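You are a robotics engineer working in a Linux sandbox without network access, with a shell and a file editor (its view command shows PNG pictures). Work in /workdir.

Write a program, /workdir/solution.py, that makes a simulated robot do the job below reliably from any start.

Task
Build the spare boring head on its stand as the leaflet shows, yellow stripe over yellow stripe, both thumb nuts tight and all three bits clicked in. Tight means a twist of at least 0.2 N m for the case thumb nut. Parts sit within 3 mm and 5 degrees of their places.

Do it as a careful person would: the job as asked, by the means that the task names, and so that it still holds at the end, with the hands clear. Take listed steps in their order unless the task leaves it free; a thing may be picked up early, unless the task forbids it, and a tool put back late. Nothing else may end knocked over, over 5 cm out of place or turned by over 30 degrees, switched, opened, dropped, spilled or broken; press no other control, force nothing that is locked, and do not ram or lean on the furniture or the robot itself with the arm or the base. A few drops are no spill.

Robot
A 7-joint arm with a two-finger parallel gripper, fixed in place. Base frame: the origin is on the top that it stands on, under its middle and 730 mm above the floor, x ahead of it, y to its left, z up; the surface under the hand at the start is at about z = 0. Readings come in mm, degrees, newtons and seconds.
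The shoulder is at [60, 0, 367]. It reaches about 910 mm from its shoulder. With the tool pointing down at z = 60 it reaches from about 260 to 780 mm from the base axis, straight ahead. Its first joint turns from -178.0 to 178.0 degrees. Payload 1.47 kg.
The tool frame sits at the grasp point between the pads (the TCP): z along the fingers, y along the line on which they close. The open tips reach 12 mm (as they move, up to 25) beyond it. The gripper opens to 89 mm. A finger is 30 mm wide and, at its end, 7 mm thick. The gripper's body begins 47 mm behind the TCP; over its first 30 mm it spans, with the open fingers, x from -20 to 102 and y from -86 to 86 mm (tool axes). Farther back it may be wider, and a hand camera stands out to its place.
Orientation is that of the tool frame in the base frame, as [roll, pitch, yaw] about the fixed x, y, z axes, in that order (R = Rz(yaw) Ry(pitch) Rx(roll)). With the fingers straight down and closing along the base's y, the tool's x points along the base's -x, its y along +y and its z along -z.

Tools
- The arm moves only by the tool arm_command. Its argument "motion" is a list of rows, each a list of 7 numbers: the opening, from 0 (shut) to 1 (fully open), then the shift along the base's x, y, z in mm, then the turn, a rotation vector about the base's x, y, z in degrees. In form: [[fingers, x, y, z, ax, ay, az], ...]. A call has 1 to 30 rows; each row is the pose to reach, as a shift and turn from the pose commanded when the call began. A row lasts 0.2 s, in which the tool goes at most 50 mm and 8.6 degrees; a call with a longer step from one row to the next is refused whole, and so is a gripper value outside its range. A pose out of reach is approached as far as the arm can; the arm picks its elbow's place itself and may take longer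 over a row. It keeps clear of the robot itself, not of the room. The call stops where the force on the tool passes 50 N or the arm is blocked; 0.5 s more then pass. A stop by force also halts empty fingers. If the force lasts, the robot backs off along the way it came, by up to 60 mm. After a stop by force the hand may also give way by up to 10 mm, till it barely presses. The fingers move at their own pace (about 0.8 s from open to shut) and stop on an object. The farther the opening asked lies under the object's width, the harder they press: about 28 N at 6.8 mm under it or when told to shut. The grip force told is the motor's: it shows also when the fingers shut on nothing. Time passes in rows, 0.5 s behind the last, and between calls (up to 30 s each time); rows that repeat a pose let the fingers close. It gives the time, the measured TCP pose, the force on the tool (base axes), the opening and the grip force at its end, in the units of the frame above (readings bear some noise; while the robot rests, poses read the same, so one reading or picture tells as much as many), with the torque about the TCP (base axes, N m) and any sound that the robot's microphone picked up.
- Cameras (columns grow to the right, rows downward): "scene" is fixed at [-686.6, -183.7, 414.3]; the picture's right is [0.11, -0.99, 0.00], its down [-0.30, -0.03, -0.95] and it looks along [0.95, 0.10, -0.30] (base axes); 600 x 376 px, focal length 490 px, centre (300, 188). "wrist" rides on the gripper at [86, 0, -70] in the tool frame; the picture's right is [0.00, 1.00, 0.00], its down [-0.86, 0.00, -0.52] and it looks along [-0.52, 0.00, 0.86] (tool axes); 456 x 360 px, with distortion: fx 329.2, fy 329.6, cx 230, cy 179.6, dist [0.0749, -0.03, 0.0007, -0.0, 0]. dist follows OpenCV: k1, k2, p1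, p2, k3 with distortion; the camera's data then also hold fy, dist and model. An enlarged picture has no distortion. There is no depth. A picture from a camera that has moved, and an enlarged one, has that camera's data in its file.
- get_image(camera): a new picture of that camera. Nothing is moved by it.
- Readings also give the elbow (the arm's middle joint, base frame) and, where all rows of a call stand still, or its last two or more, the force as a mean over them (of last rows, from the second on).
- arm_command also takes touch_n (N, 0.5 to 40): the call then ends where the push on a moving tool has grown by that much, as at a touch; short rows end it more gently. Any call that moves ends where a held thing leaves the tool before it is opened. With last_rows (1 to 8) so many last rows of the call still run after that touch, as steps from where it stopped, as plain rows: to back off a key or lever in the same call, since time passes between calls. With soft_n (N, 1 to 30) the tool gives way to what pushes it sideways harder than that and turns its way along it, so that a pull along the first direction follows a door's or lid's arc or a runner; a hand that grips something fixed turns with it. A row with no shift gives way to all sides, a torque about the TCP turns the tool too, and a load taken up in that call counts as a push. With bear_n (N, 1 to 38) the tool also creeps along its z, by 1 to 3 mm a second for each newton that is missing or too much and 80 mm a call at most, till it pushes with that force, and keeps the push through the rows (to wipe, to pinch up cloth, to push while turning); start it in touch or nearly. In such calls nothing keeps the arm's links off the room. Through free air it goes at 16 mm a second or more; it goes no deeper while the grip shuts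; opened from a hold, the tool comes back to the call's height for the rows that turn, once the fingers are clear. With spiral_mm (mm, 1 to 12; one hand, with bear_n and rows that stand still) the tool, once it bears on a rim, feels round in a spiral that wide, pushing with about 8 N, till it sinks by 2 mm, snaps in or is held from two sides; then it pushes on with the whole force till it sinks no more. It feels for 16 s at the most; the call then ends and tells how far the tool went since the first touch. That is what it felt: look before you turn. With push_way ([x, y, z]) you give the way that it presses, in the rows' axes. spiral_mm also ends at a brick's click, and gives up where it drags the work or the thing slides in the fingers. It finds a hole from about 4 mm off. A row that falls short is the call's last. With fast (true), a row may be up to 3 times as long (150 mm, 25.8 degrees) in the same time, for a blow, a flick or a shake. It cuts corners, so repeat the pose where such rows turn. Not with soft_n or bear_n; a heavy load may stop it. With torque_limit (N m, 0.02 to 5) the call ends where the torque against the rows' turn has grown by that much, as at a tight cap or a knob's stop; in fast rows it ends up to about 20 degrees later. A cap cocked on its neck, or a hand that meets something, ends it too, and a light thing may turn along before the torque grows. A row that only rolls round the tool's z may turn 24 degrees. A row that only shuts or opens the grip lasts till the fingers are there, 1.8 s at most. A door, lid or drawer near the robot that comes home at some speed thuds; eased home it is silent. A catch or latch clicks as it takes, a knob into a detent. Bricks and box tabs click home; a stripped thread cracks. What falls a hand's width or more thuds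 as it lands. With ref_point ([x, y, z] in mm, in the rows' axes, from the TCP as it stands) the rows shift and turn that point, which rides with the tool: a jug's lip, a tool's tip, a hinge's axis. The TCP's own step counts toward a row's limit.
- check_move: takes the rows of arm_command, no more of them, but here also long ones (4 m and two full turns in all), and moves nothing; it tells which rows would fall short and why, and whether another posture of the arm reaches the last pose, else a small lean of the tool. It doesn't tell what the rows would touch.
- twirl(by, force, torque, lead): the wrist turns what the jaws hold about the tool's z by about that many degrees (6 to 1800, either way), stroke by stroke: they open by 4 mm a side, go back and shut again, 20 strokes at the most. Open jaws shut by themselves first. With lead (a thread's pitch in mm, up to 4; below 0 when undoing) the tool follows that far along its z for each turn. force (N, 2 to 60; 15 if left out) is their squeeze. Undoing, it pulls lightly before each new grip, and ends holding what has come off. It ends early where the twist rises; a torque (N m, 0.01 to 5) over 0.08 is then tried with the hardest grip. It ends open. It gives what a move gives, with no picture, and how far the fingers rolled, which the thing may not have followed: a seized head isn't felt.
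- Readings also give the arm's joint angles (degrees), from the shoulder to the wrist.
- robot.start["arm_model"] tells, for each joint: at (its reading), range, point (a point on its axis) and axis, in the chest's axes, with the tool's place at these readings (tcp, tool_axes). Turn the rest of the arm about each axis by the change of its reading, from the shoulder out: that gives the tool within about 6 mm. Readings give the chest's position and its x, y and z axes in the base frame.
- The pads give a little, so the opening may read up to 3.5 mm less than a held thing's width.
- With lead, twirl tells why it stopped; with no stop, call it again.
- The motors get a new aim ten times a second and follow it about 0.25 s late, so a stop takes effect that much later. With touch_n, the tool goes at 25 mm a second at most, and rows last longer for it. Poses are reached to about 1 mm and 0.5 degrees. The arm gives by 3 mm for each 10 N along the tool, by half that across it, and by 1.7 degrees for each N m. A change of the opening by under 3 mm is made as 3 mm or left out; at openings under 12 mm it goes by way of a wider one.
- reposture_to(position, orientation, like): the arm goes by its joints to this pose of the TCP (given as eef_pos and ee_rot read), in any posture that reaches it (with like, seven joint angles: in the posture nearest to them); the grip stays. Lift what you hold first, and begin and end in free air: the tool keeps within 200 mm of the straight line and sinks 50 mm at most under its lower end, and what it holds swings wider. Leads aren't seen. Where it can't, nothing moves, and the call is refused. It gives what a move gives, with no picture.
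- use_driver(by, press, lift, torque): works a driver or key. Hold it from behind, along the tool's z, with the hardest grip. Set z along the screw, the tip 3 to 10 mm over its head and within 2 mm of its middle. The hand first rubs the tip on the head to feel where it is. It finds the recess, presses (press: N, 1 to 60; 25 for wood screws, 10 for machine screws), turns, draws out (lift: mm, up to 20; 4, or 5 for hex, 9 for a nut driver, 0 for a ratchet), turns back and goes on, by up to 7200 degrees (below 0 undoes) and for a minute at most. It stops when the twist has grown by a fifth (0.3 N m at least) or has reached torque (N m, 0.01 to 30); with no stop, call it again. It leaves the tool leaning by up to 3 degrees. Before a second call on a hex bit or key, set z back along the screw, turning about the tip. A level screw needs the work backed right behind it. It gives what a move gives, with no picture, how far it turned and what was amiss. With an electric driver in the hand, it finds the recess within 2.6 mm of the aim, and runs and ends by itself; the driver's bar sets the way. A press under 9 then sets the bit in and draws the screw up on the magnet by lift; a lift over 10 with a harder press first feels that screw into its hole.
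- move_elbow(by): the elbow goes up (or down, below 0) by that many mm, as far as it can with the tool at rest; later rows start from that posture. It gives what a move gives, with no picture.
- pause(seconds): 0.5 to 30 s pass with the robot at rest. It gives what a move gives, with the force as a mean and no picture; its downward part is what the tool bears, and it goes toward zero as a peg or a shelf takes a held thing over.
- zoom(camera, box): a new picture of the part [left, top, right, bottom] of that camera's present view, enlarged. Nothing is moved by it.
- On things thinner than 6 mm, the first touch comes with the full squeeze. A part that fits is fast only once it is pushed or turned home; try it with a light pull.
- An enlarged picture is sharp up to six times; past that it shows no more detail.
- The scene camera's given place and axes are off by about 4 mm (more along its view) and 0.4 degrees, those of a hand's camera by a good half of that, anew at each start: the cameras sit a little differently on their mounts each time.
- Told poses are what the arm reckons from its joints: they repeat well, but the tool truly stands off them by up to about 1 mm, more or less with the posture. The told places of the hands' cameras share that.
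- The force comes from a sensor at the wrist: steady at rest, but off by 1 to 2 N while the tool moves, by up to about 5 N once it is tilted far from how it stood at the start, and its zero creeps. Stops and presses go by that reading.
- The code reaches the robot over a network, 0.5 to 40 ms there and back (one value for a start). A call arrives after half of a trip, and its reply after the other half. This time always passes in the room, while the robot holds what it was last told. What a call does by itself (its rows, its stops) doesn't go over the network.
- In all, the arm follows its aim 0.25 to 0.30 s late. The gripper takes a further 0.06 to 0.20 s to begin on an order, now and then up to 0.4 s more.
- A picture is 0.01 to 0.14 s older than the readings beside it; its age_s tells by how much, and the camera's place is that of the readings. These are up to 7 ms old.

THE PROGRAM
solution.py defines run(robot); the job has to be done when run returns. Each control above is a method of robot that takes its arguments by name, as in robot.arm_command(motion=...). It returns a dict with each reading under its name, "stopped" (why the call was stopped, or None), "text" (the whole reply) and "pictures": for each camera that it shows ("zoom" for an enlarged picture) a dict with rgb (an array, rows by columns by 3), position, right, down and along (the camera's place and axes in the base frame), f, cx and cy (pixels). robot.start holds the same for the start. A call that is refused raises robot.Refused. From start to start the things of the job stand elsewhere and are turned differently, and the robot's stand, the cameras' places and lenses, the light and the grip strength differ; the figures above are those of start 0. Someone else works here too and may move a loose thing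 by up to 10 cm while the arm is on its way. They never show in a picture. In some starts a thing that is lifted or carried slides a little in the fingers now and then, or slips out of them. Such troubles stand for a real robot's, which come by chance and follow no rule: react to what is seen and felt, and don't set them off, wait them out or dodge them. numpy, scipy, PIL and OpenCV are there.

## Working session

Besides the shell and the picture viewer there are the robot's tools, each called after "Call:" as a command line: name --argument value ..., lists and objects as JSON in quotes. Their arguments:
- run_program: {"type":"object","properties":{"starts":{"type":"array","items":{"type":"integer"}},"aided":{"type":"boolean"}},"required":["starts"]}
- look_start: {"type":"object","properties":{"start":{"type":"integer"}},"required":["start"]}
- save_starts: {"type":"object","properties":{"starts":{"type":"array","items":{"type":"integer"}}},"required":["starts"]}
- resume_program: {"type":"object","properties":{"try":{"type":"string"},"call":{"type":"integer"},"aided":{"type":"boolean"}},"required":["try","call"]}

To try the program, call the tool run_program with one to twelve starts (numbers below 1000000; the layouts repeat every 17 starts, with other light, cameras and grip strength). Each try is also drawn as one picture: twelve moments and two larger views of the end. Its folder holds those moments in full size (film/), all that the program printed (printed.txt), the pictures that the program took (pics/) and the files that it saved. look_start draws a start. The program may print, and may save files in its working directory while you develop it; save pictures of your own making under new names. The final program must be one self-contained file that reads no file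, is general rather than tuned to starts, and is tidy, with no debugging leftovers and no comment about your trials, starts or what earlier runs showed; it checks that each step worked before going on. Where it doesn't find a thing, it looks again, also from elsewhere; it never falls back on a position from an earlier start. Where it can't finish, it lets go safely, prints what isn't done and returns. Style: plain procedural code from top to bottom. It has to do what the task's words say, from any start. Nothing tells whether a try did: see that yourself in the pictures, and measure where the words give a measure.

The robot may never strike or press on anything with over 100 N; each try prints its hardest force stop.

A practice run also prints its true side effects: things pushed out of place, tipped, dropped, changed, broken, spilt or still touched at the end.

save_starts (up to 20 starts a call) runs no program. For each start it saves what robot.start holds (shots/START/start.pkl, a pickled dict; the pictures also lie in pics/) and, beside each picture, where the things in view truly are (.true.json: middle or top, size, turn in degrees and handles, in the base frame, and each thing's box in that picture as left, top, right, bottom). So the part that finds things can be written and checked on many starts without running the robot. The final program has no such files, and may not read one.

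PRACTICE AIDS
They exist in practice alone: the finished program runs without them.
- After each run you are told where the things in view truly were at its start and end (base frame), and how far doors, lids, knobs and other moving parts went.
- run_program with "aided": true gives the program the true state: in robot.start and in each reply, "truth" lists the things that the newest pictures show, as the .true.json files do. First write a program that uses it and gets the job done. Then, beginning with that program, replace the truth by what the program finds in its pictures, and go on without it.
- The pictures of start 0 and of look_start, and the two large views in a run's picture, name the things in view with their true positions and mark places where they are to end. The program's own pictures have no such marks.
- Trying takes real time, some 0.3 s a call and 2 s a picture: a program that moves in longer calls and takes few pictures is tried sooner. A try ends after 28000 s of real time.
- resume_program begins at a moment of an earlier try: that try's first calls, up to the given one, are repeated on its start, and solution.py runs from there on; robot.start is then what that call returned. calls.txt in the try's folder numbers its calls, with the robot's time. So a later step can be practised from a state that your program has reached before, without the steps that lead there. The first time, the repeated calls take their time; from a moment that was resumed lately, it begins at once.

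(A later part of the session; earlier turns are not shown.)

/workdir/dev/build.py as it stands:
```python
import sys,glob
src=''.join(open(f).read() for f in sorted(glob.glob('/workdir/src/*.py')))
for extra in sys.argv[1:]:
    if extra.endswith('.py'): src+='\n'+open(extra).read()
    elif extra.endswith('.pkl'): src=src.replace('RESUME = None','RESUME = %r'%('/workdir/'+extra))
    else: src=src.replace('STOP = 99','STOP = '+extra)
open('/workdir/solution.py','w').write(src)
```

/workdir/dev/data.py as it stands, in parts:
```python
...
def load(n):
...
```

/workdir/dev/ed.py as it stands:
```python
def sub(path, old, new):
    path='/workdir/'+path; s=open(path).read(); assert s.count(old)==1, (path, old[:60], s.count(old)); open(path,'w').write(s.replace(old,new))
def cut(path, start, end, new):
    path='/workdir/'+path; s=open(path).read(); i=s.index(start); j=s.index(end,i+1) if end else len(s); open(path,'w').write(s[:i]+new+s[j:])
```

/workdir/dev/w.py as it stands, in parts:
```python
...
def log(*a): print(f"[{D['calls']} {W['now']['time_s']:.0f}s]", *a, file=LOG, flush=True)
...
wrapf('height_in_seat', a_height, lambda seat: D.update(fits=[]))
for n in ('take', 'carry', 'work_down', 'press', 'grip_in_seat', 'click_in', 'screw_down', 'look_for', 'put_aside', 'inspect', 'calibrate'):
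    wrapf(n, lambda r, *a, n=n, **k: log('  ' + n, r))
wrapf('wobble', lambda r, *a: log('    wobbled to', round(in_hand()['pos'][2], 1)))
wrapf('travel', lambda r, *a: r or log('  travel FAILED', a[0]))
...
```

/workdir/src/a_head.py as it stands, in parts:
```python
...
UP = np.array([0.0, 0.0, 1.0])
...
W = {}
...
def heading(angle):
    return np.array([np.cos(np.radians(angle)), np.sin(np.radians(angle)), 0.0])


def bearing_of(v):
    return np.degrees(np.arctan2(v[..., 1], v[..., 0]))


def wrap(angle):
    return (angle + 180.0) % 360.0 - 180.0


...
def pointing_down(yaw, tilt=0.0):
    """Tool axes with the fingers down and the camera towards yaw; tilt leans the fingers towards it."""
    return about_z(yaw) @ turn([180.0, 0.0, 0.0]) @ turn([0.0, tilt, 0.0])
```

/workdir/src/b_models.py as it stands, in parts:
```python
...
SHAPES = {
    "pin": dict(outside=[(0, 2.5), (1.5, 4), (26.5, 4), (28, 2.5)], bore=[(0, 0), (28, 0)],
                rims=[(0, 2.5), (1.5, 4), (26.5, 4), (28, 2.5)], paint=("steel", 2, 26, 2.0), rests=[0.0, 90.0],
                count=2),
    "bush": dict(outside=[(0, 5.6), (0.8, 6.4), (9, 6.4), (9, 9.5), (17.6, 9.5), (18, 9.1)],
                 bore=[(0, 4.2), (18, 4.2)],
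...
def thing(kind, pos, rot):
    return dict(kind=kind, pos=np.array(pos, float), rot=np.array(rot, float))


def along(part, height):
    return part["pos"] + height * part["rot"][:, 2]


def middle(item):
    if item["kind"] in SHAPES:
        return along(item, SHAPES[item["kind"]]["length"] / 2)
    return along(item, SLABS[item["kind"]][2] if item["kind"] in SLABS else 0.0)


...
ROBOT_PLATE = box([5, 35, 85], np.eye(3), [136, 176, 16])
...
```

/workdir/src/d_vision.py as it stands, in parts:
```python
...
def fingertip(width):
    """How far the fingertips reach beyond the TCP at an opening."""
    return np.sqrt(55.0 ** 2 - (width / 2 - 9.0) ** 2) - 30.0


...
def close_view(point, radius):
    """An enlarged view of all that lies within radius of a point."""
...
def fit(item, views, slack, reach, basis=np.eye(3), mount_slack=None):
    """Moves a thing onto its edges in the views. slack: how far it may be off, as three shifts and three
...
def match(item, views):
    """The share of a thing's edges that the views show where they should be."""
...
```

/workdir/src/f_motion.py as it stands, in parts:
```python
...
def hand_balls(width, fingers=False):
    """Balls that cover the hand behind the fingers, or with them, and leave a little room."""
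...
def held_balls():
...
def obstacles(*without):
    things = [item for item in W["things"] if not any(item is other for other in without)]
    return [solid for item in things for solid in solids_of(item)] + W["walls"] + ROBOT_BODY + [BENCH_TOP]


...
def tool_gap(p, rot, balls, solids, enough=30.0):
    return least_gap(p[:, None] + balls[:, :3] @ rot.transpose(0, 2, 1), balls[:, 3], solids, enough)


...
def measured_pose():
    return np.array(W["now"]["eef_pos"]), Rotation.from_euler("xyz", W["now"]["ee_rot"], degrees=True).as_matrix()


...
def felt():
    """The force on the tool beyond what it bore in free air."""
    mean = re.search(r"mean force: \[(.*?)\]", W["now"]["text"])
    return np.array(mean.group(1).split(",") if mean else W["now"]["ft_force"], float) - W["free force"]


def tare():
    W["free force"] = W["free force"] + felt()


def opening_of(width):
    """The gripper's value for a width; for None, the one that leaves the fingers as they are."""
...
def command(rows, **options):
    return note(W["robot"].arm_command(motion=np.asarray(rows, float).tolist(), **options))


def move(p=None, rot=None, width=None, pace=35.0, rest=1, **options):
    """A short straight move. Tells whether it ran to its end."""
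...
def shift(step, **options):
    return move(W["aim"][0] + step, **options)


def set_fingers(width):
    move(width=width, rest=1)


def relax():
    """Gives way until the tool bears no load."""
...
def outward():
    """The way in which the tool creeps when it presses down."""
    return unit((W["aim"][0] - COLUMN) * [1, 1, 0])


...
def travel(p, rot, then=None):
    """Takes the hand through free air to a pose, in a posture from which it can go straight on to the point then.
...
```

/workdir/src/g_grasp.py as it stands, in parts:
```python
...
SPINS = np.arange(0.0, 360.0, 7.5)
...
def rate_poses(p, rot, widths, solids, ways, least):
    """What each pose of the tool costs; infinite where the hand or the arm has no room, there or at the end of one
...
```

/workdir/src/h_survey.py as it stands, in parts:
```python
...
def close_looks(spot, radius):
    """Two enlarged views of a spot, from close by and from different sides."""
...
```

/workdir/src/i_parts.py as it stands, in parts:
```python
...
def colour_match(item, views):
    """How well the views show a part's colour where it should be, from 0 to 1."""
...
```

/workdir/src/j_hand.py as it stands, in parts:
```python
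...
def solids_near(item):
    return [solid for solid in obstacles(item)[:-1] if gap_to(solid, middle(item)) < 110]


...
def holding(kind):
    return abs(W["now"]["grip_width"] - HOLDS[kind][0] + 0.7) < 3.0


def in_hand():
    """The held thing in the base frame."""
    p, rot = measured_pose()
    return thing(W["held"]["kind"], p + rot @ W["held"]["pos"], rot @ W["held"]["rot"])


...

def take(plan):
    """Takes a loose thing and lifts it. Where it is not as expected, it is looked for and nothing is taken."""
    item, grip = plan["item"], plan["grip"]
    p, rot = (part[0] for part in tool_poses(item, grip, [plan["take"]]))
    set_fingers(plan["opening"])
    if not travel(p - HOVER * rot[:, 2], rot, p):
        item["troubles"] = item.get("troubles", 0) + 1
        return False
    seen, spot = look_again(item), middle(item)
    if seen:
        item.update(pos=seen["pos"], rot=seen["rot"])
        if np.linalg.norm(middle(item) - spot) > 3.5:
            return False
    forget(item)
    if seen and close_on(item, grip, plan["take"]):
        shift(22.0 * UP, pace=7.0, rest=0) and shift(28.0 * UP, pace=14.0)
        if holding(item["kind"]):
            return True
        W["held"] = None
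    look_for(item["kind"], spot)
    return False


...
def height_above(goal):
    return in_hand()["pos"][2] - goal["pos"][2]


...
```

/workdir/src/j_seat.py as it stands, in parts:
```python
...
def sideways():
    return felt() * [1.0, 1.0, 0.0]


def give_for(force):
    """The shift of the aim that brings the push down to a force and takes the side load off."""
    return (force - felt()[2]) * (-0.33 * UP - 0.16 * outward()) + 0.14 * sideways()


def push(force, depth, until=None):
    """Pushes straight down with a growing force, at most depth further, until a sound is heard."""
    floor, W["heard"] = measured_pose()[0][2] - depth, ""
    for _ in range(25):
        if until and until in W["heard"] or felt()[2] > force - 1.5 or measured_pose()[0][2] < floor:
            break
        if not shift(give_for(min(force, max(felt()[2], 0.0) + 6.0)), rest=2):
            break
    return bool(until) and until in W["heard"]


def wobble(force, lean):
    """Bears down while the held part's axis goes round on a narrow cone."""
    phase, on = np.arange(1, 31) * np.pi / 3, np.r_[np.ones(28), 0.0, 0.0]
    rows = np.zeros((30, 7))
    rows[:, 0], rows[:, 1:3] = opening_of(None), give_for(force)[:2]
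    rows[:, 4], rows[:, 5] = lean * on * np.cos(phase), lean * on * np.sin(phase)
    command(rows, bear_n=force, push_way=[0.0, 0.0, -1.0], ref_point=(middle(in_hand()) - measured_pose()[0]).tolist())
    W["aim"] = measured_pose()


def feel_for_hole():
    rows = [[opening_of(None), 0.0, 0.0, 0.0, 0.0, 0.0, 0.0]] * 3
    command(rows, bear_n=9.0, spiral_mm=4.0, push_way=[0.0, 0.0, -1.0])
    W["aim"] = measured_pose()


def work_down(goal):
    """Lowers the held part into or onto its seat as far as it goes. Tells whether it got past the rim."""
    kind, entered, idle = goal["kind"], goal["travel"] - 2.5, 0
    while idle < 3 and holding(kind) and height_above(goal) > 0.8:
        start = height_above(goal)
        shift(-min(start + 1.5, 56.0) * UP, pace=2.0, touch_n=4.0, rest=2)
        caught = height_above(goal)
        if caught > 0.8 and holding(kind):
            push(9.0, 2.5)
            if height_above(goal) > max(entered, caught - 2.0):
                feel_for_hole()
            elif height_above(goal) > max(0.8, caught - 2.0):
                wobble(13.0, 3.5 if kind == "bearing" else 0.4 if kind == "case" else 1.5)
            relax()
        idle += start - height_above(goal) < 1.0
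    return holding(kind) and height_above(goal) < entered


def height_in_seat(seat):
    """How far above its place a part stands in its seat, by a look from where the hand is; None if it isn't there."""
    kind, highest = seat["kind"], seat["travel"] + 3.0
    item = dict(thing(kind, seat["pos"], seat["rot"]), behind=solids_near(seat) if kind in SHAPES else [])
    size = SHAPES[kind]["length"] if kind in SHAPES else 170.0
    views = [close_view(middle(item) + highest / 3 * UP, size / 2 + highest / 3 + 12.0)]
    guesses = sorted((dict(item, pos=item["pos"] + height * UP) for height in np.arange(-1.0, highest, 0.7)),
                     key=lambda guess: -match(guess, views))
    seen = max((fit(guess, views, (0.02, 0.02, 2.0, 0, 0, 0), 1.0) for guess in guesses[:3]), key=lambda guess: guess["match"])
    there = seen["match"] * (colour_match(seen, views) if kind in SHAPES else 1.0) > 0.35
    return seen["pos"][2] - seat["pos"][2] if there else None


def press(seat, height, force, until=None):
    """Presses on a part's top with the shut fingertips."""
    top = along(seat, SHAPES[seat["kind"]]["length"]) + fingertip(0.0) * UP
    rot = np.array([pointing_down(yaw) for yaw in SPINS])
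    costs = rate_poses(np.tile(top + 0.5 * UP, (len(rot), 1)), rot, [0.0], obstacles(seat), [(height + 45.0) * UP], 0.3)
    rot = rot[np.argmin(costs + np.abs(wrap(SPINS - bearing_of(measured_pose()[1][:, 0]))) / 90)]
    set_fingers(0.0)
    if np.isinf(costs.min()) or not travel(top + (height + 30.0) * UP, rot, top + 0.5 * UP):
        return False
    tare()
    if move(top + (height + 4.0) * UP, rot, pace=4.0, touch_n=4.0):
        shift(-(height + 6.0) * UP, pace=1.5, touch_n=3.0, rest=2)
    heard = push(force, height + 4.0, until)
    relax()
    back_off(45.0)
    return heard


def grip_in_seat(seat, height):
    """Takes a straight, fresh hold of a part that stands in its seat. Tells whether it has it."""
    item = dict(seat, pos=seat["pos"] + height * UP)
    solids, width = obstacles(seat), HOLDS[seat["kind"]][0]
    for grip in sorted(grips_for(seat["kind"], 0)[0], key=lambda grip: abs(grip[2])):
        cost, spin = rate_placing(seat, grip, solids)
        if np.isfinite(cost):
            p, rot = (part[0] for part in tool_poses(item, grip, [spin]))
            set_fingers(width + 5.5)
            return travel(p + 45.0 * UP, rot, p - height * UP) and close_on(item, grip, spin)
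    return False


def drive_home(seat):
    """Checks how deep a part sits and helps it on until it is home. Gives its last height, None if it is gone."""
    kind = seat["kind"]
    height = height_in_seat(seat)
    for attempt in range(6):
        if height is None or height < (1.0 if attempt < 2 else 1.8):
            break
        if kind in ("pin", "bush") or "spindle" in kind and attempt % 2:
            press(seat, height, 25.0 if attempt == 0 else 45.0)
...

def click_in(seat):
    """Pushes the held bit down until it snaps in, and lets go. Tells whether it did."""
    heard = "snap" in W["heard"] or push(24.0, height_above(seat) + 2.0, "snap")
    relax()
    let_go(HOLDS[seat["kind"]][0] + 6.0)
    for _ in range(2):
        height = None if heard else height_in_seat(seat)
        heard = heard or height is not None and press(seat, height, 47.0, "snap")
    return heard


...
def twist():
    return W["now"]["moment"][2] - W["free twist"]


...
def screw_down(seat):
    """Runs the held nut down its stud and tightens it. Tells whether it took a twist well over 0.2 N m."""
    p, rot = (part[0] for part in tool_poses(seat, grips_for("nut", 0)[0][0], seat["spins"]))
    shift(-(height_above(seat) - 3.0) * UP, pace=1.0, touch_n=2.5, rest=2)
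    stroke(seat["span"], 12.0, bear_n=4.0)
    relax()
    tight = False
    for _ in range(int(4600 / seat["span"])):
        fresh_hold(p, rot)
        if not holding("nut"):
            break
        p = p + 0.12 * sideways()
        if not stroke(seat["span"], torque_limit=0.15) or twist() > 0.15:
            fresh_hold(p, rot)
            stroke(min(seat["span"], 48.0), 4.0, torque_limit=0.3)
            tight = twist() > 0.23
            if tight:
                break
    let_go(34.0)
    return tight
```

```bash
cd /workdir && python3 - <<'E'
import sys; sys.path.insert(0,'dev')
from ed import *
cut('src/j_seat.py','def give_for','def feel_for_hole','''def push(force, depth, until=None):
    """Pushes straight down with a growing force, at most depth further, until a sound is heard. It gives way to side
    loads, and makes up for the arm's creeping outward under load."""
    floor, allowed, W["heard"] = measured_pose()[0][2] - depth, felt()[2], ""
    for _ in range(36):
        if until and until in W["heard"] or felt()[2] > force - 1.5 or measured_pose()[0][2] < floor:
            break
        wanted = min(force, max(felt()[2], 0.0) + 7.0)
        if not shift(0.33 * (felt()[2] - wanted) * UP + 0.16 * (allowed - wanted) * outward() + 0.16 * sideways(), rest=2):
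            break
        allowed = wanted
    return bool(until) and until in W["heard"]


def wobble(force, lean, pivot):
    """Bears down while the tool's axis goes round a point on a narrow cone."""
    phase, on = np.arange(1, 31) * np.pi / 3, np.r_[np.ones(28), 0.0, 0.0]
    rows = np.zeros((30, 7))
    rows[:, 0], rows[:, 1:4] = opening_of(None), 0.16 * ((felt()[2] - force) * outward() + sideways())
    rows[:, 4], rows[:, 5] = lean * on * np.cos(phase), lean * on * np.sin(phase)
    command(rows, bear_n=force, push_way=[0.0, 0.0, -1.0], ref_point=(pivot - measured_pose()[0]).tolist())
    W["aim"] = measured_pose()


''')
cut('src/j_seat.py','def work_down','def height_in_seat','''def work_down(goal):
    """Lowers the held part into or onto its seat as far as the grip can push it. Tells whether it got past the rim."""
    kind, rim, idle = goal["kind"], goal["travel"] - 2.0, 0
    while idle < 3 and holding(kind) and height_above(goal) > 0.8:
        start = height_above(goal)
        shift(-min(start + 1.5, 56.0) * UP, pace=2.0, touch_n=4.0, rest=2)
        caught = height_above(goal)
        if caught < 0.8 or not holding(kind):
            break
        push(9.0 if caught > rim else 15.0, min(caught, 3.0))
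        if height_above(goal) > rim:
            feel_for_hole()
        elif height_above(goal) > max(0.8, caught - 2.5):
            wobble(14.0, 0.4 if kind == "case" else 1.5, middle(in_hand()))
            idle += 3 if kind == "bearing" else 1
        relax()
        idle += start - height_above(goal) < 1.0
    return holding(kind) and height_above(goal) < rim


''')
cut('src/j_seat.py','def press','def click_in','''def press(seat, height, force, until=None):
    """Presses on a part's top with the fingertips: shut, or astride what stands out of it."""
    kind = seat["kind"]
    width = {"bearing": 15.6, "cup bit": 12.0, "case": 26.0}.get(kind, 0.0)
    top = along(seat, {"case": 40.0, "cup bit": 54.0}.get(kind) or SHAPES[kind]["length"])
    home = top + fingertip(width) * UP
    others = obstacles(*[item for item in W["things"][1:] if np.linalg.norm((item["pos"] - seat["pos"])[:2]) < 4])
    yaws = bearing_of(seat["rot"][:, 0]) + (np.array([0.0, 180.0]) if kind == "case" else SPINS)
    rot = np.array([pointing_down(yaw) for yaw in yaws])
    costs = rate_poses(np.tile(home + 0.5 * UP, (len(rot), 1)), rot, [width], others, [(height + 45.0) * UP], 0.3)
    rot = rot[np.argmin(costs + np.abs(wrap(yaws - bearing_of(measured_pose()[1][:, 0]))) / 90)]
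    set_fingers(width)
    if np.isinf(costs.min()) or not travel(home + (max(height, 22.0 * (kind == "bearing")) + 30.0) * UP, rot, home + 0.5 * UP):
        return False
    tare()
    if move(home + (height + 4.0) * UP, rot, pace=3.0, touch_n=4.0):
        shift(-(height + 6.0) * UP, pace=1.5, touch_n=3.0, rest=2)
    heard = push(force, height + 4.0, until)
    for _ in range(3):
        if heard or measured_pose()[0][2] - home[2] < 2.0 or kind not in ("bearing", "case"):
            break
        wobble(24.0, 3.5 if kind == "bearing" else 1.0, measured_pose()[0] - (fingertip(width) + 6.0) * UP)
        push(force, height + 4.0)
    relax()
    shift((home[2] + 50.0 - measured_pose()[0][2]) * UP, pace=18.0)
    return heard


def drive_home(seat):
    """Checks how deep a part sits and presses it on until it is home. Gives its last height, None if it is gone."""
    height = height_in_seat(seat)
    for force, enough in ((34.0, 1.0), (45.0, 1.3), (45.0, 1.8)):
        if height is not None and height > enough:
            press(seat, height, force)
            height = height_in_seat(seat)
    return height


''')
sub('src/j_seat.py','else 1.0) > 0.35','else 1.0) > 0.45')
sub('dev/w.py',"'grip_in_seat', ","")
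sub('dev/w.py',"round(in_hand()['pos'][2], 1)))","round(in_hand()['pos'][2], 1) if W['held'] else W['now']['eef_pos']))")
E
grep -n "give_for" src/*.py; python3 dev/build.py dev/w.py
```

```text
(no output)
```

Call:
run_program --starts '[1]' --aided true

```text
start 1: the program ran to its end; ended at 2172 s after 1862 calls; force stops 0; side effects: none; picture: runs/038_start1/film.png
truly, at the start (base frame, mm): bronze bush middle [788.0, -87.0, 9.0], turned -139.0 degrees; side spindle middle [721.0, -144.0, 30.0], turned -113.0 degrees; needle bearing middle [483.0, -184.0, 6.0], turned 66.0 degrees; bronze bush middle [639.0, -105.0, 9.0], turned 41.0 degrees; drive spindle middle [662.0, -207.0, 34.0], turned -164.0 degrees; needle bearing middle [381.0, -177.0, 6.0], turned -33.0 degrees; bronze bush middle [614.0, -204.0, 9.0], turned 52.0 degrees; side spindle middle [833.0, 55.0, 30.0], turned 172.0 degrees; dowel pin middle [577.0, 65.0, 14.0], turned -4.0 degrees; dowel pin middle [796.0, 48.0, 14.0], turned 161.0 degrees; gear case middle [194.0, 121.0, 20.0], turned 178.0 degrees; case thumb nut middle [432.0, -171.0, 9.0], turned -135.0 degrees; case thumb nut middle [545.0, -213.0, 9.0], turned -27.0 degrees; dowel drill middle [286.0, -197.0, 34.0], turned 73.0 degrees; dowel drill middle [234.0, -182.0, 34.0], turned 73.0 degrees; leaflet middle [435.0, -353.0, 133.0], turned 178.0 degrees
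truly, at the end (base frame, mm): side spindle middle [424.0, -55.0, 80.0], turned -84.0 degrees; drive spindle middle [400.0, -61.0, 75.0], turned -149.0 degrees; side spindle middle [376.0, -55.0, 80.0], turned 9.0 degrees; gear case middle [400.0, -58.0, 76.0], turned 180.0 degrees; case thumb nut middle [468.0, -58.0, 105.0], turned -61.0 degrees; case thumb nut middle [470.0, -52.0, 123.0], turned 13.0 degrees; dowel drill middle [286.0, -197.0, 34.0], turned 73.0 degrees; dowel drill middle [234.0, -182.0, 34.0], turned 73.0 degrees; bit holder middle [234.0, -182.0, 11.0], turned 163.0 degrees
Not done: nut, nut, drill, drill, cup bit
```

```bash
cd /workdir; grep -v '      \.' runs/038_start1/log.txt | grep -v -E "take True|carry True|work_down True|look \(" | sed 's/np.float64//g; s/array//g' | cut -c1-170 | head -130
```

```text
[85 47s]   calibrate True
[98 56s]    REFUSED reposture_to it found no way there; nothing moved
[100 58s]    REFUSED reposture_to it found no way there; nothing moved
[102 59s]    REFUSED reposture_to it found no way there; nothing moved
[102 59s]   travel FAILED [  60. -340.  325.]
[173 138s]   inspect True
[179 144s]   inspect True
[179 144s] BENCH [ 1.9 -1.1  0.6  0.2 -0.1  0. ] stand [400.5 -58.2   0. ] -0.05 0.74 None 16 [('pin', (0.59))]
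[179 144s] STATE 0 pin real 142
[179 144s]  plan ('pin', ([577.6,  65.1,  14. ]), 0, ([ 0., 23.,  4.,  6.]), True, (4.6))
[191 165s]   hold True 0.61 5 fit-nom [-4.1 -2.4  1.5] 13.1 NOM true-est [-0.5  0.   0.2] tilt 0 vs 0.2 NOW true-est [-0.5  0.   0.2] tilt 0 vs 0.2
[207 206s]     wobbled to 46.2
[218 224s]     wobbled to 43.9
[226 232s]   height 5.0 0.87 SEAT true-est [-0.5  0.2  4. ] tilt 2 vs 0.0
[246 258s]   press False
[247 258s]   height -0.2 0.79 SEAT true-est [-0.5  0.2 -0. ] tilt 0 vs 0.0
[247 258s] FILLED pin
[247 258s] STATE 1 pin real 224
[247 258s]  plan ('pin', ([796.4,  48.1,  14. ]), 0, ([-10. ,  14. ,  -3. ,  -2.5]), True, (11.6))
[260 287s]   hold True 0.71 1 fit-nom [ 0.  -0.  -0.1] 0.1 NOM true-est [ 0.4 -0.3 -0.1] tilt 1 vs 0.2 NOW true-est [ 0.4 -0.3 -0.1] tilt 1 vs 0.2
[266 295s]   height -0.1 0.75 SEAT true-est [-0.5  0.1 -0. ] tilt 0 vs 0.0
[266 295s] FILLED pin
[266 295s] STATE 2 bush real 252
[266 295s]  plan ('bush', ([ 614.6, -203.8,    8.9]), 0, ([ 0. , 15.5,  0. ,  4.5]), True, (4.4))
[279 313s]   hold True 0.81 1 fit-nom [-0.1  0.1 -0.6] 0.2 NOM true-est [0.2 0.1 0.5] tilt 0 vs 0.1 NOW true-est [0.2 0.1 0.5] tilt 0 vs 0.1
[294 337s]     wobbled to 46.1
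[300 343s]   height -0.5 0.81 SEAT true-est [-0.5  0.2 -0. ] tilt 0 vs 0.0
[300 343s] FILLED bush
[300 343s] STATE 3 bush real 293
[300 343s]  plan ('bush', ([ 639.9, -105.1,    8.8]), 0, ([ 0. , 15.5, -4. ,  4.5]), True, (5.7))
[313 361s]   hold True 0.67 1 fit-nom [ 0. -0. -0.] 0.3 NOM true-est [-0.4  0.2  0.7] tilt 1 vs 0.1 NOW true-est [-0.4  0.2  0.7] tilt 1 vs 0.1
[319 369s]   height -0.2 0.92 SEAT true-est [-0.5  0.2 -0. ] tilt 0 vs 0.0
[319 369s] FILLED bush
[319 369s] STATE 4 bush real 311
[319 369s]  plan ('bush', ([788.2, -86.9,   9. ]), 0, ([10. , 13.3,  0. ,  7.2]), False, (8.2))
[332 389s]   hold True 0.74 1 fit-nom [-0.2 -0.1 -0.4] 0.0 NOM true-est [-1.2  0.3  0.3] tilt 0 vs 0.1 NOW true-est [-1.2  0.3  0.3] tilt 0 vs 0.1
[338 397s]  plan ('bush', ([458.8, 186. ,   9. ]), 0, ([ 0. , 15.5,  0. ,  4.5]), True, (5.5))
[349 414s]   hold True 0.7 1 fit-nom [-0.1  0.   0.2] 0.2 NOM true-est [-0.8 -0.3  0.2] tilt 0 vs 0.1 NOW true-est [-0.8 -0.3  0.2] tilt 0 vs 0.1
[356 428s]     wobbled to 48.8
[363 442s]     wobbled to 45.5
[367 445s]   height 4.1 0.62 SEAT true-est [-0.5  0.1  2. ] tilt 5 vs 0.0
[382 466s]   press False
[383 466s]   height 0.4 0.56 SEAT true-est [-0.5  0.1 -0. ] tilt 0 vs 0.0
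[383 466s] FILLED bush
[383 466s] STATE 5 drive spindle real 381
[383 466s]  plan ('drive spindle', ([ 662.3, -207.5,   33.8]), 0, ([ 0., 57.,  0., 10.]), True, (3.0))
[395 484s]   hold True 0.74 1 fit-nom [ 0.1  0.  -0.2] 0.3 NOM true-est [-0.1  0.1  0.2] tilt 1 vs 0.1 NOW true-est [-0.1  0.1  0.2] tilt 1 vs 0.1
[401 493s]   height -1.6 0.47 SEAT true-est [-0.5  0.2 -1. ] tilt 0 vs 0.0
[401 493s] FILLED drive spindle
[401 493s] STATE 6 side spindle real 400
[401 493s]  plan ('side spindle', ([ 721.7, -144. ,   29.4]), 0, ([ 0., 48.,  0., 10.]), True, (3.9))
[413 511s]   hold True 0.57 5 fit-nom [ 0.2  0.  -0.5] 0.4 NOM true-est [-0.3  0.3  0.5] tilt 0 vs 0.1 NOW true-est [-0.3  0.3  0.5] tilt 0 vs 0.1
[419 520s]   height -1.6 0.68 SEAT true-est [-0.5  0.2 -0.5] tilt 0 vs 0.0
[419 520s] FILLED side spindle
[419 520s] STATE 7 side spindle real 419
[419 520s]  plan ('side spindle', ([833.4,  55.2,  29.4]), 0, ([-20. ,  41.5,   9. ,  11.8]), True, (9.4))
[431 550s]   hold True 0.67 1 fit-nom [ 0.2 -0.1 -0.7] 0.4 NOM true-est [0.3 0.2 0.6] tilt 0 vs 0.2 NOW true-est [0.3 0.2 0.6] tilt 0 vs 0.2
[440 561s]   height -1.0 0.64 SEAT true-est [-0.5  0.1 -0.5] tilt 0 vs 0.0
[440 561s] FILLED side spindle
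[440 561s] STATE 8 bearing real 459
[440 561s]  plan ('bearing', ([  55.1, -201.7,    6. ]), 0, ([-10. ,   6. ,   1. ,   2.8]), False, (8.6))
[454 584s]   hold True 0.89 1 fit-nom [ 0.1 -0.1 -0.2] 0.2 NOM true-est [-0.7 -0.7 -0.6] tilt 0 vs 0.2 NOW true-est [-0.7 -0.7 -0.6] tilt 0 vs 0.2
[460 592s]  plan ('bearing', ([ 381.1, -177.4,    6.1]), 0, ([0. , 8. , 0. , 4.5]), True, (5.4))
[473 610s]   hold True 0.89 1 fit-nom [ 0.1 -0.  -0. ] 0.3 NOM true-est [-0.5  0.7 -0.2] tilt 0 vs 0.1 NOW true-est [-0.5  0.7 -0.2] tilt 0 vs 0.1
[482 626s]     wobbled to 99.8
[489 634s]   height 24.4 0.84 SEAT true-est [ 0.5  0.2 25. ] tilt 1 vs 0.0
[517 668s]   press False
[518 668s]   height -0.8 0.85 SEAT true-est [-0.5  0.2 -1. ] tilt 0 vs 0.0
[518 668s] FILLED bearing
[518 668s] STATE 9 bearing real 561
[518 668s]  plan ('bearing', ([ 483.8, -184.4,    6.2]), 0, ([0. , 8. , 0. , 4.5]), True, (5.0))
[531 688s]   hold True 0.82 1 fit-nom [ 0.  -0.1 -0.6] 0.2 NOM true-est [-1.   0.2 -0. ] tilt 0 vs 0.3 NOW true-est [-1.   0.2 -0. ] tilt 0 vs 0.3
[546 712s]     wobbled to 98.8
[552 718s]   height 23.6 0.91 SEAT true-est [-0.5  0.2 23. ] tilt 1 vs 0.0
[579 752s]   press False
[580 752s]   height -0.6 0.76 SEAT true-est [-0.5  0.2 -1. ] tilt 0 vs 0.0
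[580 752s] FILLED bearing
[580 752s] STATE 10 bearing real 638
[580 752s]  plan ('bearing', ([458.8, 186. ,   6. ]), 0, ([0. , 8. , 0. , 4.5]), True, (4.9))
[593 772s]   hold True 0.88 1 fit-nom [ 0.  -0.  -0.2] 0.3 NOM true-est [-0.9  0.2  0.1] tilt 0 vs 0.1 NOW true-est [-0.9  0.2  0.1] tilt 0 vs 0.1
[609 798s]     wobbled to 98.1
[614 803s]   height 23.2 0.91 SEAT true-est [-0.5  0.1 23. ] tilt 1 vs 0.0
[641 837s]   press False
[642 837s]   height -1.3 0.74 SEAT true-est [-0.5  0.1 -1. ] tilt 0 vs 0.0
[642 837s] FILLED bearing
[642 837s] STATE 11 case real 730
[642 837s]  plan ('case', ([193.8, 121.3,  40. ]), 0, ([ 0., 32.,  0., 12.]), True, (6.0))
[656 857s]   hold True 0.53 5 fit-nom [ 7.8 -0.2 -3. ] 20.4 NOM true-est [ 2.1  0.4 -2.6] tilt 22 vs 0.0 yaw 0.00 NOW true-est [1.3 0.4 1.6] tilt 22 vs 20.4 yaw -0.00
[667 876s]   height 0.2 0.46 SEAT true-est [-0.5  0.2  0. ] tilt 0 vs 0.0 yaw 0.05
[667 876s] FILLED case
[667 876s] STATE 12 nut real 764
[667 876s]  plan ('nut', ([ 432.5, -171.2,    8.8]), 0, ([ 0., 12.,  0.,  6.]), True, (3.2))
[680 894s]   hold True 0.79 1 fit-nom [-0.1 -0.   0.3] 0.4 NOM true-est [ 0.3 -0.1  0.1] tilt 1 vs 0.0 NOW true-est [ 0.3 -0.1  0.1] tilt 1 vs 0.0
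[903 1176s]   screw_down False
[904 1176s]   height 0.0 0.78 SEAT true-est [-0.5  0.2  0. ] tilt 0 vs 0.0
[904 1176s]  plan ('nut', ([ 545.7, -213.7,    8.8]), 0, ([ 0., 12.,  0.,  6.]), False, (3.0))
[917 1195s]   hold True 0.77 1 fit-nom [-0.  -0.  -0.2] 0.4 NOM true-est [-0.6 -0.2  0. ] tilt 0 vs 0.2 NOW true-est [-0.6 -0.2  0. ] tilt 0 vs 0.2
[923 1204s]  plan ('nut', ([468.5, -58.2, 105. ]), 0, ([ 0., 12.,  0.,  6.]), True, (3.3))
[936 1221s]   inspect True
[1118 1373s]    REFUSED reposture_to it found no way there; nothing moved
[1120 1376s]    REFUSED reposture_to it found no way there; nothing moved
[1121 1376s]    REFUSED reposture_to it found no way there; nothing moved
[1121 1376s]   travel FAILED [ 124.7 -241.5  325. ]
[1121 1376s]   travel FAILED [  60. -340.  325.]
[1127 1378s]   look_for False
[1127 1378s]   take False
[1127 1378s]  plan ('nut', ([458.8, 186. ,   9. ]), 0, ([ 0., 12.,  0.,  6.]), True, (3.2))
[1140 1418s]   hold True 0.8 1 fit-nom [-0.  -0.  -0.3] 0.4 NOM true-est [-0.6  0.3  0.2] tilt 0 vs 0.1 NOW true-est [-0.6  0.3  0.2] tilt 0 vs 0.1
[1417 1725s]   screw_down False
[1418 1725s]   height 15.3 0.67 SEAT true-est [-0.5  0.2  0. ] tilt 0 vs 0.0
[1418 1725s]  plan ('nut', ([468.5, -58.2, 120.3]), 0, ([ 0., 12.,  0.,  6.]), True, (3.2))
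[1429 1741s]   hold True 0.82 1 fit-nom [-0.1 -0.1  1.5] 0.2 NOM true-est [0.1 1.4 2.3] tilt 0 vs 0.0 NOW true-est [0.2 1.5 0.8] tilt 0 vs 0.2
[1706 2040s]   screw_down False
[1707 2040s]   height None 0.4 SEAT true-est [-0.5  0.2  0. ] tilt 0 vs 0.0
[1714 2048s]   travel FAILED [  60. -340.  325.]
[1857 2167s]   travel FAILED [  60. -340.  325.]
[1862 2172s]   look_for False
[1862 2172s] FAILED nut
[1862 2172s] END
```

```bash
cd /workdir && awk -F'[][ ]' '($2>=648 && $2<=667) || ($2>=682 && $2<=700) || ($2>=770 && $2<=815)' runs/038_start1/log.txt | sed 's/      \. arm//' | cut -c1-190
```

```text
[648 842s]   look (np.float64(0.74), array([ 0.1, -0.4,  0. ]), 'true-est [ 0.2  0.1 -0. ] tilt 0 vs 0.0 yaw -0.26')
[649 842s]  [194.2, 129.4, 113.1] F [-0.1  0.  -0.1] Mz 0.02 w 58.1
[650 843s] {'touch_n': 6.0} [193.7, 123.0, 45.8] F [0.2 0.2 0.4] Mz 0.01 w 58.1
[651 847s] {'touch_n': 3.0} [194.5, 122.0, 43.5] F [ 0.1 -0.1  0.4] Mz 0.02 w 58.1
[652 848s]  [194.4, 122.5, 42.6] F [ 0.4 -1.7  1.7] Mz 0.11 w 49.6
[653 850s]  [193.8, 121.8, 64.6] F [ 0.2  0.2 -4.6] Mz 0.01 w 49.6
[654 852s]  [194.4, 121.9, 91.6] F [ -0.2   1.1 -12.3] Mz -0.01 w 47.9
[654 854s]   take True
[655 854s]      . rep  [401.4, -58.4, 183.4] F [-0.5 -0.1 -4.9] Mz 0.01 w 47.9 q [ -9  -9  -1 153   0  35 -10] dq 1
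[656 857s]   hold True 0.53 5 fit-nom [ 7.8 -0.2 -3. ] 20.4 NOM true-est [ 2.1  0.4 -2.6] tilt 22 vs 0.0 yaw 0.00 NOW true-est [1.3 0.4 1.6] tilt 22 vs 20.4 yaw -0.00
[657 857s]  [409.5, -58.4, 178.8] F [ 0.3 -0.8 -6. ] Mz -0.04 w 47.9
[658 858s] {'touch_n': 5.0} [409.1, -58.1, 159.8] F [0.2 0.1 0.5] Mz -0.03 w 47.9
[658 860s]   carry True
[659 860s] {'touch_n': 4.0} [409.3, -58.3, 157.5] F [-0.1  0.3  0.5] Mz -0.02 w 47.9 touch
[660 861s]  [409.6, -58.0, 156.7] F [1.6 0.2 5.1] Mz -0.01 w 47.9
[661 863s]  [409.8, -57.8, 155.7] F [1.9 0.3 6.2] Mz -0.05 w 47.9
[662 864s]  [409.7, -57.8, 155.6] F [0.5 0.4 8.9] Mz -0.07 w 47.9
[663 865s] {'bear_n': 9.0, 'spiral_mm': 4.0} [408.5, -58.4, 99.6] F [0.3 0.2 2.6] Mz -0.04 w 47.9 the tool went since the first touch: [-1.0, -0.5, -56.1] stopped in row 3: it sank and bears
[664 872s]  [408.8, -58.5, 99.8] F [-1.4 -0.3  0.1] Mz -0.08 w 47.9
[664 873s]   work_down True
[665 873s]  [409.1, -58.8, 100.7] F [0.2 0.2 5.3] Mz -0.04 w 53.7
[666 874s]  [428.3, -58.7, 141.6] F [0.3 0.3 5.5] Mz -0.03 w 53.7
[667 876s]   height 0.2 0.46 SEAT true-est [-0.5  0.2  0. ] tilt 0 vs 0.0 yaw 0.05
[667 876s] FILLED case
[667 876s] STATE 12 nut real 764
[667 876s]  plan ('nut', array([ 432.5, -171.2,    8.8]), 0, array([ 0., 12.,  0.,  6.]), True, np.float64(3.2))
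[682 895s] {'touch_n': 5.0} [468.4, -58.7, 144.9] F [ 0.2  0.2 -0.2] Mz -0.01 w 25.5
[682 896s]   carry True
[683 896s] {'touch_n': 2.5} [468.2, -58.5, 134.0] F [ 0.2  0.2 -0.1] Mz 0.02 w 25.5 touch
[684 900s] {'bear_n': 4.0} [468.6, -57.3, 133.4] F [-1.7  2.3  3.1] Mz 0.02 w 25.5
[685 903s]  [468.5, -57.3, 133.4] F [-0.7  2.3  0.7] Mz 0.01 w 25.5
[686 904s]  [468.5, -57.2, 133.4] F [ 0.  -0.1  0.3] Mz -0.03 w 25.5
[687 906s]  [468.6, -57.2, 133.4] F [ 0.4 -0.3  0. ] Mz 0.01 w 34.7
[688 907s]  [468.1, -57.2, 133.3] F [ 0.1  0.  -0.2] Mz -0.02 w 34.7
[689 909s]  [468.8, -58.8, 127.6] F [ 0.1  0.2 -0.4] Mz 0.01 w 34.7
[690 910s]  [468.6, -58.3, 127.5] F [-2.3  0.4  0.8] Mz 0.02 w 25.5
[691 911s] {'torque_limit': 0.15} [468.2, -57.4, 127.0] F [-2.2  2.1  0.9] Mz 0.02 w 25.5
[692 913s]  [468.6, -58.8, 126.3] F [ 0.3 -0.3  0.5] Mz 0.0 w 34.3
[693 915s]  [469.3, -58.3, 126.8] F [ 0.2 -0.2  0. ] Mz 0.0 w 34.3
[694 917s]  [467.8, -58.6, 126.8] F [0.1 0.  0.2] Mz -0.01 w 34.3
[695 918s]  [468.2, -58.6, 126.9] F [ 2.2 -0.2  0. ] Mz -0.02 w 25.5
[696 919s] {'torque_limit': 0.15} [468.3, -57.4, 126.2] F [2.5 2.  0.1] Mz 0.03 w 25.5
[697 921s]  [467.9, -58.2, 126.3] F [-0.1 -0.5  0.2] Mz 0.01 w 34.7
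[698 922s]  [467.6, -58.5, 126.2] F [ 0.3 -0.3 -0.1] Mz 0.0 w 34.7
[699 925s]  [468.4, -57.8, 126.3] F [ 0.3  0.1 -0.3] Mz 0.0 w 34.7
[700 926s]  [468.3, -57.7, 127.2] F [-0.4 -0.3  0.5] Mz 0.01 w 25.2
[770 1025s]  [468.6, -57.6, 126.8] F [-0.2  0.   0.3] Mz 0.0 w 25.2
[771 1026s] {'torque_limit': 0.3} [468.4, -58.1, 126.8] F [-0.7  0.3  1.3] Mz -0.14 w 25.2 stopped in row 5: the torque grew by the amount asked; the commanded pose is now the measured one
[772 1028s]  [468.4, -58.1, 126.8] F [-0.1  0.2  0.5] Mz 0.0 w 34.3
[773 1030s]  [468.5, -58.1, 126.8] F [0.  0.2 0.3] Mz -0.01 w 34.3
[774 1030s]  [468.5, -58.1, 126.7] F [0.2 0.2 0.1] Mz -0.01 w 34.3
[775 1031s]  [468.4, -58.1, 126.7] F [-1.1  0.1  1.4] Mz 0.02 w 25.8
[776 1033s] {'torque_limit': 0.15} [468.4, -57.0, 126.9] F [0.3 1.3 0.5] Mz -0.02 w 25.2 stopped in row 2: the torque grew by the amount asked; the commanded pose is now the measured one
[777 1033s]  [468.3, -57.5, 126.7] F [-0.5 -0.2  0.4] Mz 0.0 w 34.3
[778 1034s]  [468.3, -57.5, 126.6] F [-0.3 -0.5  0.5] Mz 0.0 w 34.3
[779 1035s]  [469.0, -58.1, 127.8] F [-0.1  0.   0.3] Mz 0.0 w 34.3
[780 1036s]  [468.3, -58.2, 126.4] F [0.7 0.  0. ] Mz 0.0 w 25.2
[781 1038s] {'torque_limit': 0.3} [468.4, -57.9, 126.5] F [-0.6  0.5  0.1] Mz -0.25 w 25.2 stopped in row 5: the torque grew by the amount asked; the commanded pose is now the measured one
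[782 1040s]  [468.3, -58.0, 125.1] F [ 0.  -0.1 -0.1] Mz -0.01 w 34.3
[783 1042s]  [468.4, -58.0, 125.2] F [-0.1  0.  -0.1] Mz 0.0 w 34.3
[784 1043s]  [468.4, -58.0, 127.2] F [ 0.  -0.2  0. ] Mz -0.01 w 34.3
[785 1043s]  [468.4, -58.0, 127.2] F [0.  0.1 0.9] Mz 0.02 w 25.8
[786 1045s] {'torque_limit': 0.15} [468.5, -57.7, 127.2] F [-0.5  0.4  0.3] Mz 0.01 w 25.2 stopped in row 2: the torque grew by the amount asked; the commanded pose is now the measured one
[787 1046s]  [468.5, -57.7, 127.2] F [-0.4  0.1  0. ] Mz -0.01 w 34.3
[788 1047s]  [468.5, -57.7, 127.1] F [0.1 0.2 0.1] Mz 0.0 w 34.3
[789 1048s]  [468.5, -57.7, 127.1] F [0.  0.2 0.2] Mz -0.01 w 34.3
[790 1048s]  [468.5, -57.7, 127.2] F [-0.1  0.   0.1] Mz 0.0 w 25.2
[791 1050s] {'torque_limit': 0.3} [468.5, -57.9, 127.1] F [-0.3 -0.3 -0.2] Mz -0.23 w 25.2 stopped in row 5: the torque grew by the amount asked; the commanded pose is now the measured one
[792 1051s]  [468.5, -57.9, 127.1] F [-0.3 -0.3 -0.2] Mz 0.0 w 34.3
[793 1052s]  [468.5, -57.8, 127.1] F [ 0.1 -0.2 -0.4] Mz 0.0 w 34.3
[794 1053s]  [468.5, -57.8, 127.1] F [-0.3 -0.2 -0.3] Mz 0.0 w 34.3
[795 1054s]  [468.5, -57.8, 127.1] F [-0.4  0.2  0.1] Mz -0.03 w 25.8
[796 1055s] {'torque_limit': 0.15} [468.4, -57.9, 127.0] F [ 0.1 -0.3  0.5] Mz -0.06 w 25.2 stopped in row 2: the torque grew by the amount asked; the commanded pose is now the measured one
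[797 1056s]  [468.5, -57.9, 127.0] F [ 0.2 -0.1  0. ] Mz 0.0 w 34.3
[798 1058s]  [468.5, -57.9, 127.0] F [ 0.1  0.1 -0.1] Mz -0.01 w 34.3
[799 1058s]  [468.5, -57.9, 126.9] F [-0.1  0.   0.2] Mz 0.01 w 34.3
[800 1059s]  [468.4, -57.9, 126.9] F [-0.4  0.   0. ] Mz 0.01 w 25.5
[801 1061s] {'torque_limit': 0.3} [468.5, -57.8, 126.9] F [ 0.   0.1 -0.4] Mz -0.25 w 25.2 stopped in row 5: the torque grew by the amount asked; the commanded pose is now the measured one
[802 1062s]  [468.5, -57.8, 126.8] F [ 0.   0.  -0.4] Mz 0.0 w 34.3
[803 1064s]  [468.5, -57.7, 126.8] F [0.4 0.  0. ] Mz -0.01 w 34.3
[804 1064s]  [468.6, -57.6, 126.8] F [ 0.4  0.3 -0.1] Mz 0.0 w 34.3
[805 1065s]  [468.5, -57.6, 126.8] F [-1.2  0.3  1.4] Mz 0.02 w 25.8
[806 1066s] {'torque_limit': 0.15} [468.5, -57.5, 126.8] F [ 0.1 -0.6  0.1] Mz -0.03 w 25.2 stopped in row 2: the torque grew by the amount asked; the commanded pose is now the measured one
[807 1067s]  [468.5, -57.5, 126.7] F [ 0.2 -0.4 -0.1] Mz -0.01 w 34.3
[808 1068s]  [468.5, -57.5, 126.7] F [ 0.  -0.5 -0.2] Mz -0.01 w 34.3
[809 1069s]  [468.5, -57.5, 126.7] F [ 0.1 -0.4 -0.2] Mz -0.01 w 34.3
[810 1070s]  [468.5, -57.5, 126.7] F [-0.1 -0.1  0.2] Mz -0.01 w 25.2
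[811 1071s] {'torque_limit': 0.3} [468.6, -57.6, 126.7] F [-0.5  0.3  0.2] Mz -0.26 w 25.2 stopped in row 5: the torque grew by the amount asked; the commanded pose is now the measured one
[812 1073s]  [468.4, -57.4, 126.6] F [-0.4  0.  -0.1] Mz 0.0 w 34.3
[813 1074s]  [468.5, -57.3, 126.7] F [-0.1 -0.3  0.1] Mz 0.0 w 34.3
[814 1075s]  [468.5, -57.4, 126.6] F [ 0.1 -0.3  0.2] Mz -0.01 w 34.3
[815 1076s]  [468.3, -57.3, 126.6] F [ 0.2  0.1 -0.3] Mz -0.07 w 25.8
```

View /workdir/runs/038_start1/v0656_hold.jpg

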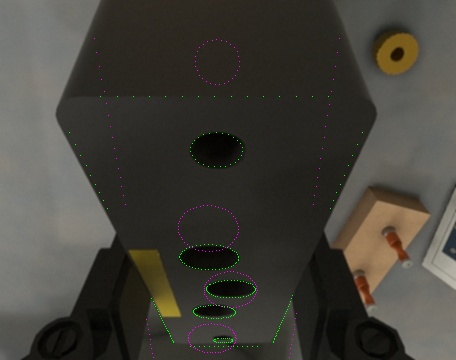

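```bash
cd /workdir && python3 - <<'E'
import sys; sys.path.insert(0,'dev')
from ed import *
sub('src/j_seat.py','return W["now"]["moment"][2] - W["free twist"]','return W["free twist"] - W["now"]["moment"][2]')
sub('src/j_seat.py','tight = twist() > 0.23','tight = twist() > 0.21')
sub('src/j_hand.py','''        shift(22.0 * UP, pace=7.0, rest=0) and shift(28.0 * UP, pace=14.0)
''','''        lift_out()
''')
sub('src/j_hand.py','def take(plan):','''def lift_out():
    """Lifts the held thing. Where the robot's plate overhangs it, it is drawn out from under that first."""
    p, rot = W["aim"]
    steps = np.array([length * heading(angle) for length in range(0, 121, 15) for angle in range(0, 360, 15)])
    rots, balls = np.tile(rot, (len(steps), 1, 1)), np.vstack([hand_balls(W["now"]["grip_width"], True), held_balls()])
    clear = np.all([tool_gap(p + steps + height * UP, rots, held_balls(), [ROBOT_PLATE]) > 3 for height in (40, 60, 80)], axis=0)
    room = np.min([tool_gap(p + share * steps + 22.0 * UP, rots, balls, obstacles()[:-1], 8.0) for share in (0.5, 1.0)], axis=0)
    step = steps[0 if clear[0] else np.argmax(1000 * clear + 10 * room - np.linalg.norm(steps, axis=1))]
    shift(22.0 * UP, pace=7.0, rest=0) and (clear[0] or shift(step, pace=10.0, touch_n=8.0)) and shift(28.0 * UP, pace=14.0)


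def take(plan):''')
cut('src/j_seat.py','def height_in_seat','def press','''def height_in_seat(seat):
    """How far above its place a part stands in its seat; None if it isn't there. Where a look from the hand's present
    place leaves a doubt, it looks from two more."""
    kind, highest = seat["kind"], seat["travel"] + 3.0
    item = dict(thing(kind, seat["pos"], seat["rot"]), behind=solids_near(seat) if kind in SHAPES else [])
    spot = middle(item) + highest / 3 * UP
    radius = (SHAPES[kind]["length"] if kind in SHAPES else 170.0) / 2 + highest / 3 + 12.0
    for look, enough in ((lambda: [close_view(spot, radius)], 0.55), (lambda: close_looks(spot, radius), 0.38)):
        views = look()
        guesses = sorted((dict(item, pos=item["pos"] + height * UP) for height in np.arange(-1.0, highest, 0.7)),
                         key=lambda guess: -match(guess, views))
        seen = max((fit(guess, views, (0.02, 0.02, 2.0, 0, 0, 0), 1.0) for guess in guesses[:3]), key=lambda guess: guess["match"])
        if seen["match"] * (colour_match(seen, views) if kind in SHAPES else 1.0) > enough * SHAPES.get(kind, {}).get("whole", 1.0):
            return seen["pos"][2] - seat["pos"][2]
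    return None


''')
E
python3 dev/build.py dev/w.py runs/038_start1/state_667.pkl
```

```text
(no output)
```

Call:
resume_program --try "038_start1" --call 667 --aided true

```text
start 1: the program ran to its end; ended at 1421 s after 428 calls; force stops 0; side effects: none; picture: runs/039_start1/film.png
truly, at the start (base frame, mm): bronze bush middle [788.0, -87.0, 9.0], turned -139.0 degrees; side spindle middle [721.0, -144.0, 30.0], turned -113.0 degrees; needle bearing middle [483.0, -184.0, 6.0], turned 66.0 degrees; bronze bush middle [639.0, -105.0, 9.0], turned 41.0 degrees; drive spindle middle [662.0, -207.0, 34.0], turned -164.0 degrees; needle bearing middle [381.0, -177.0, 6.0], turned -33.0 degrees; bronze bush middle [614.0, -204.0, 9.0], turned 52.0 degrees; side spindle middle [833.0, 55.0, 30.0], turned 172.0 degrees; dowel pin middle [577.0, 65.0, 14.0], turned -4.0 degrees; dowel pin middle [796.0, 48.0, 14.0], turned 161.0 degrees; gear case middle [194.0, 121.0, 20.0], turned 178.0 degrees; case thumb nut middle [432.0, -171.0, 9.0], turned -135.0 degrees; case thumb nut middle [545.0, -213.0, 9.0], turned -27.0 degrees; dowel drill middle [286.0, -197.0, 34.0], turned 73.0 degrees; dowel drill middle [234.0, -182.0, 34.0], turned 73.0 degrees; leaflet middle [435.0, -353.0, 133.0], turned 178.0 degrees
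truly, at the end (base frame, mm): side spindle middle [423.0, -55.0, 80.0], turned -83.0 degrees; drive spindle middle [400.0, -61.0, 75.0], turned -150.0 degrees; side spindle middle [376.0, -55.0, 80.0], turned 6.0 degrees; gear case middle [399.0, -58.0, 76.0], turned 180.0 degrees; case thumb nut middle [468.0, -58.0, 105.0], turned -45.0 degrees; case thumb nut middle [332.0, -58.0, 105.0], turned 68.0 degrees; dowel drill middle [376.0, -55.0, 120.0], turned 102.0 degrees; hinge cup bit middle [400.0, -61.0, 120.0], turned 7.0 degrees; dowel drill middle [423.0, -55.0, 120.0], turned 51.0 degrees; bit holder middle [234.0, -182.0, 11.0], turned 163.0 degrees
left 1
```

```bash
cd /workdir; cat > dev/lg.sh <<'E'
#!/bin/bash
grep -v '      \.' /workdir/runs/$1*/log.txt | grep -v -E "take True|carry True|work_down True|look \(|STATE" | sed 's/np.float64//g; s/array//g; s/  */ /g; s/true-est//g' | cut -c1-${2:-150}
E
cat > dev/lc.sh <<'E'
#!/bin/bash
awk -F'[][ ]' "\$2>=$2 && \$2<=$3" /workdir/runs/$1*/log.txt | sed 's/      \. arm//; s/np.float64//g; s/array//g; s/  */ /g; s/; the commanded pose is now the measured one//' | cut -c1-${4:-170}
E
chmod +x dev/*.sh; dev/lg.sh 039 | head -60
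```

```text
[667 883s] plan ('nut', ([ 432.5, -171.2, 8.8]), 0, ([ 0., 12., 0., 6.]), True, (3.2))
[679 898s] hold True 0.76 1 fit-nom [-0. -0. 0.3] 0.5 NOM  [-0.4 0.1 -0. ] tilt 0 vs 0.1 NOW  [-0.4 0.1 -0. ] tilt 0 vs 0.1
[754 1018s] screw_down True
[755 1018s] height -0.1 0.79 SEAT  [-0.5 0.2 0. ] tilt 0 vs 0.0
[755 1018s] FILLED nut
[755 1018s] plan ('nut', ([ 545.7, -213.7, 8.8]), 0, ([ 0., 12., 0., 6.]), True, (3.3))
[767 1035s] hold True 0.76 1 fit-nom [-0.1 -0. -0.1] 0.4 NOM  [-0.9 -0. -0.2] tilt 0 vs 0.1 NOW  [-0.9 -0. -0.2] tilt 0 vs 0.1
[858 1172s] screw_down True
[859 1172s] height 0.1 0.77 SEAT  [-0.5 0.1 0. ] tilt 0 vs 0.0
[859 1172s] FILLED nut
[859 1172s] plan ('drill', ([ 234.3, -182.2, 34. ]), 0, ([ 0., 30., 0., 5.]), True, (4.3))
[870 1189s] hold True 0.56 5 fit-nom [ 0. -0. -0.3] 0.0 NOM  [-0.8 -0.2 -0.7] tilt 1 vs 0.3 NOW  [-0.8 -0.2 -0.7] tilt 1 vs 0.3
[881 1205s] click_in True
[882 1205s] height 1.0 0.65 SEAT  [-1.5 0.2 0. ] tilt 0 vs 0.0
[882 1205s] FILLED drill
[882 1205s] plan ('drill', ([ 286. , -197.9, 34.1]), 0, ([ 0., 30., 0., 5.]), True, (3.2))
[895 1222s] hold True 0.62 1 fit-nom [-0. -0. 0.2] 0.1 NOM  [-0.7 0.3 -0.2] tilt 1 vs 0.0 NOW  [-0.7 0.3 -0.2] tilt 1 vs 0.0
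[900 1230s] click_in True
[901 1230s] height 0.2 0.66 SEAT  [-0.5 0.1 0. ] tilt 0 vs 0.0
[901 1230s] FILLED drill
[901 1230s] plan ('cup bit', ([207.2, 9. , 11.6]), 75, ([-20. , 49.5, -4. , 7.2]), True, (11.7))
[912 1252s] hold True 0.5 5 fit-nom [-0. -0. 0.6] 0.2 NOM  [1.5 0. 1.7] tilt 1 vs 0.3 NOW  [1.5 0. 1.7] tilt 1 vs 0.3
[919 1267s] wobbled to 106.5
[929 1280s] click_in True
[935 1285s] height None 0.46 SEAT  [-0.5 0.2 0. ] tilt 0 vs 0.0
[942 1292s] travel FAILED [ 60. -340. 325.]
[943 1292s] REFUSED reposture_to it found no way there; nothing moved
[945 1294s] REFUSED reposture_to it found no way there; nothing moved
[947 1296s] REFUSED reposture_to it found no way there; nothing moved
[947 1296s] travel FAILED [ 124.7 -241.5 325. ]
[1095 1421s] look_for False
[1095 1421s] FAILED cup bit
```

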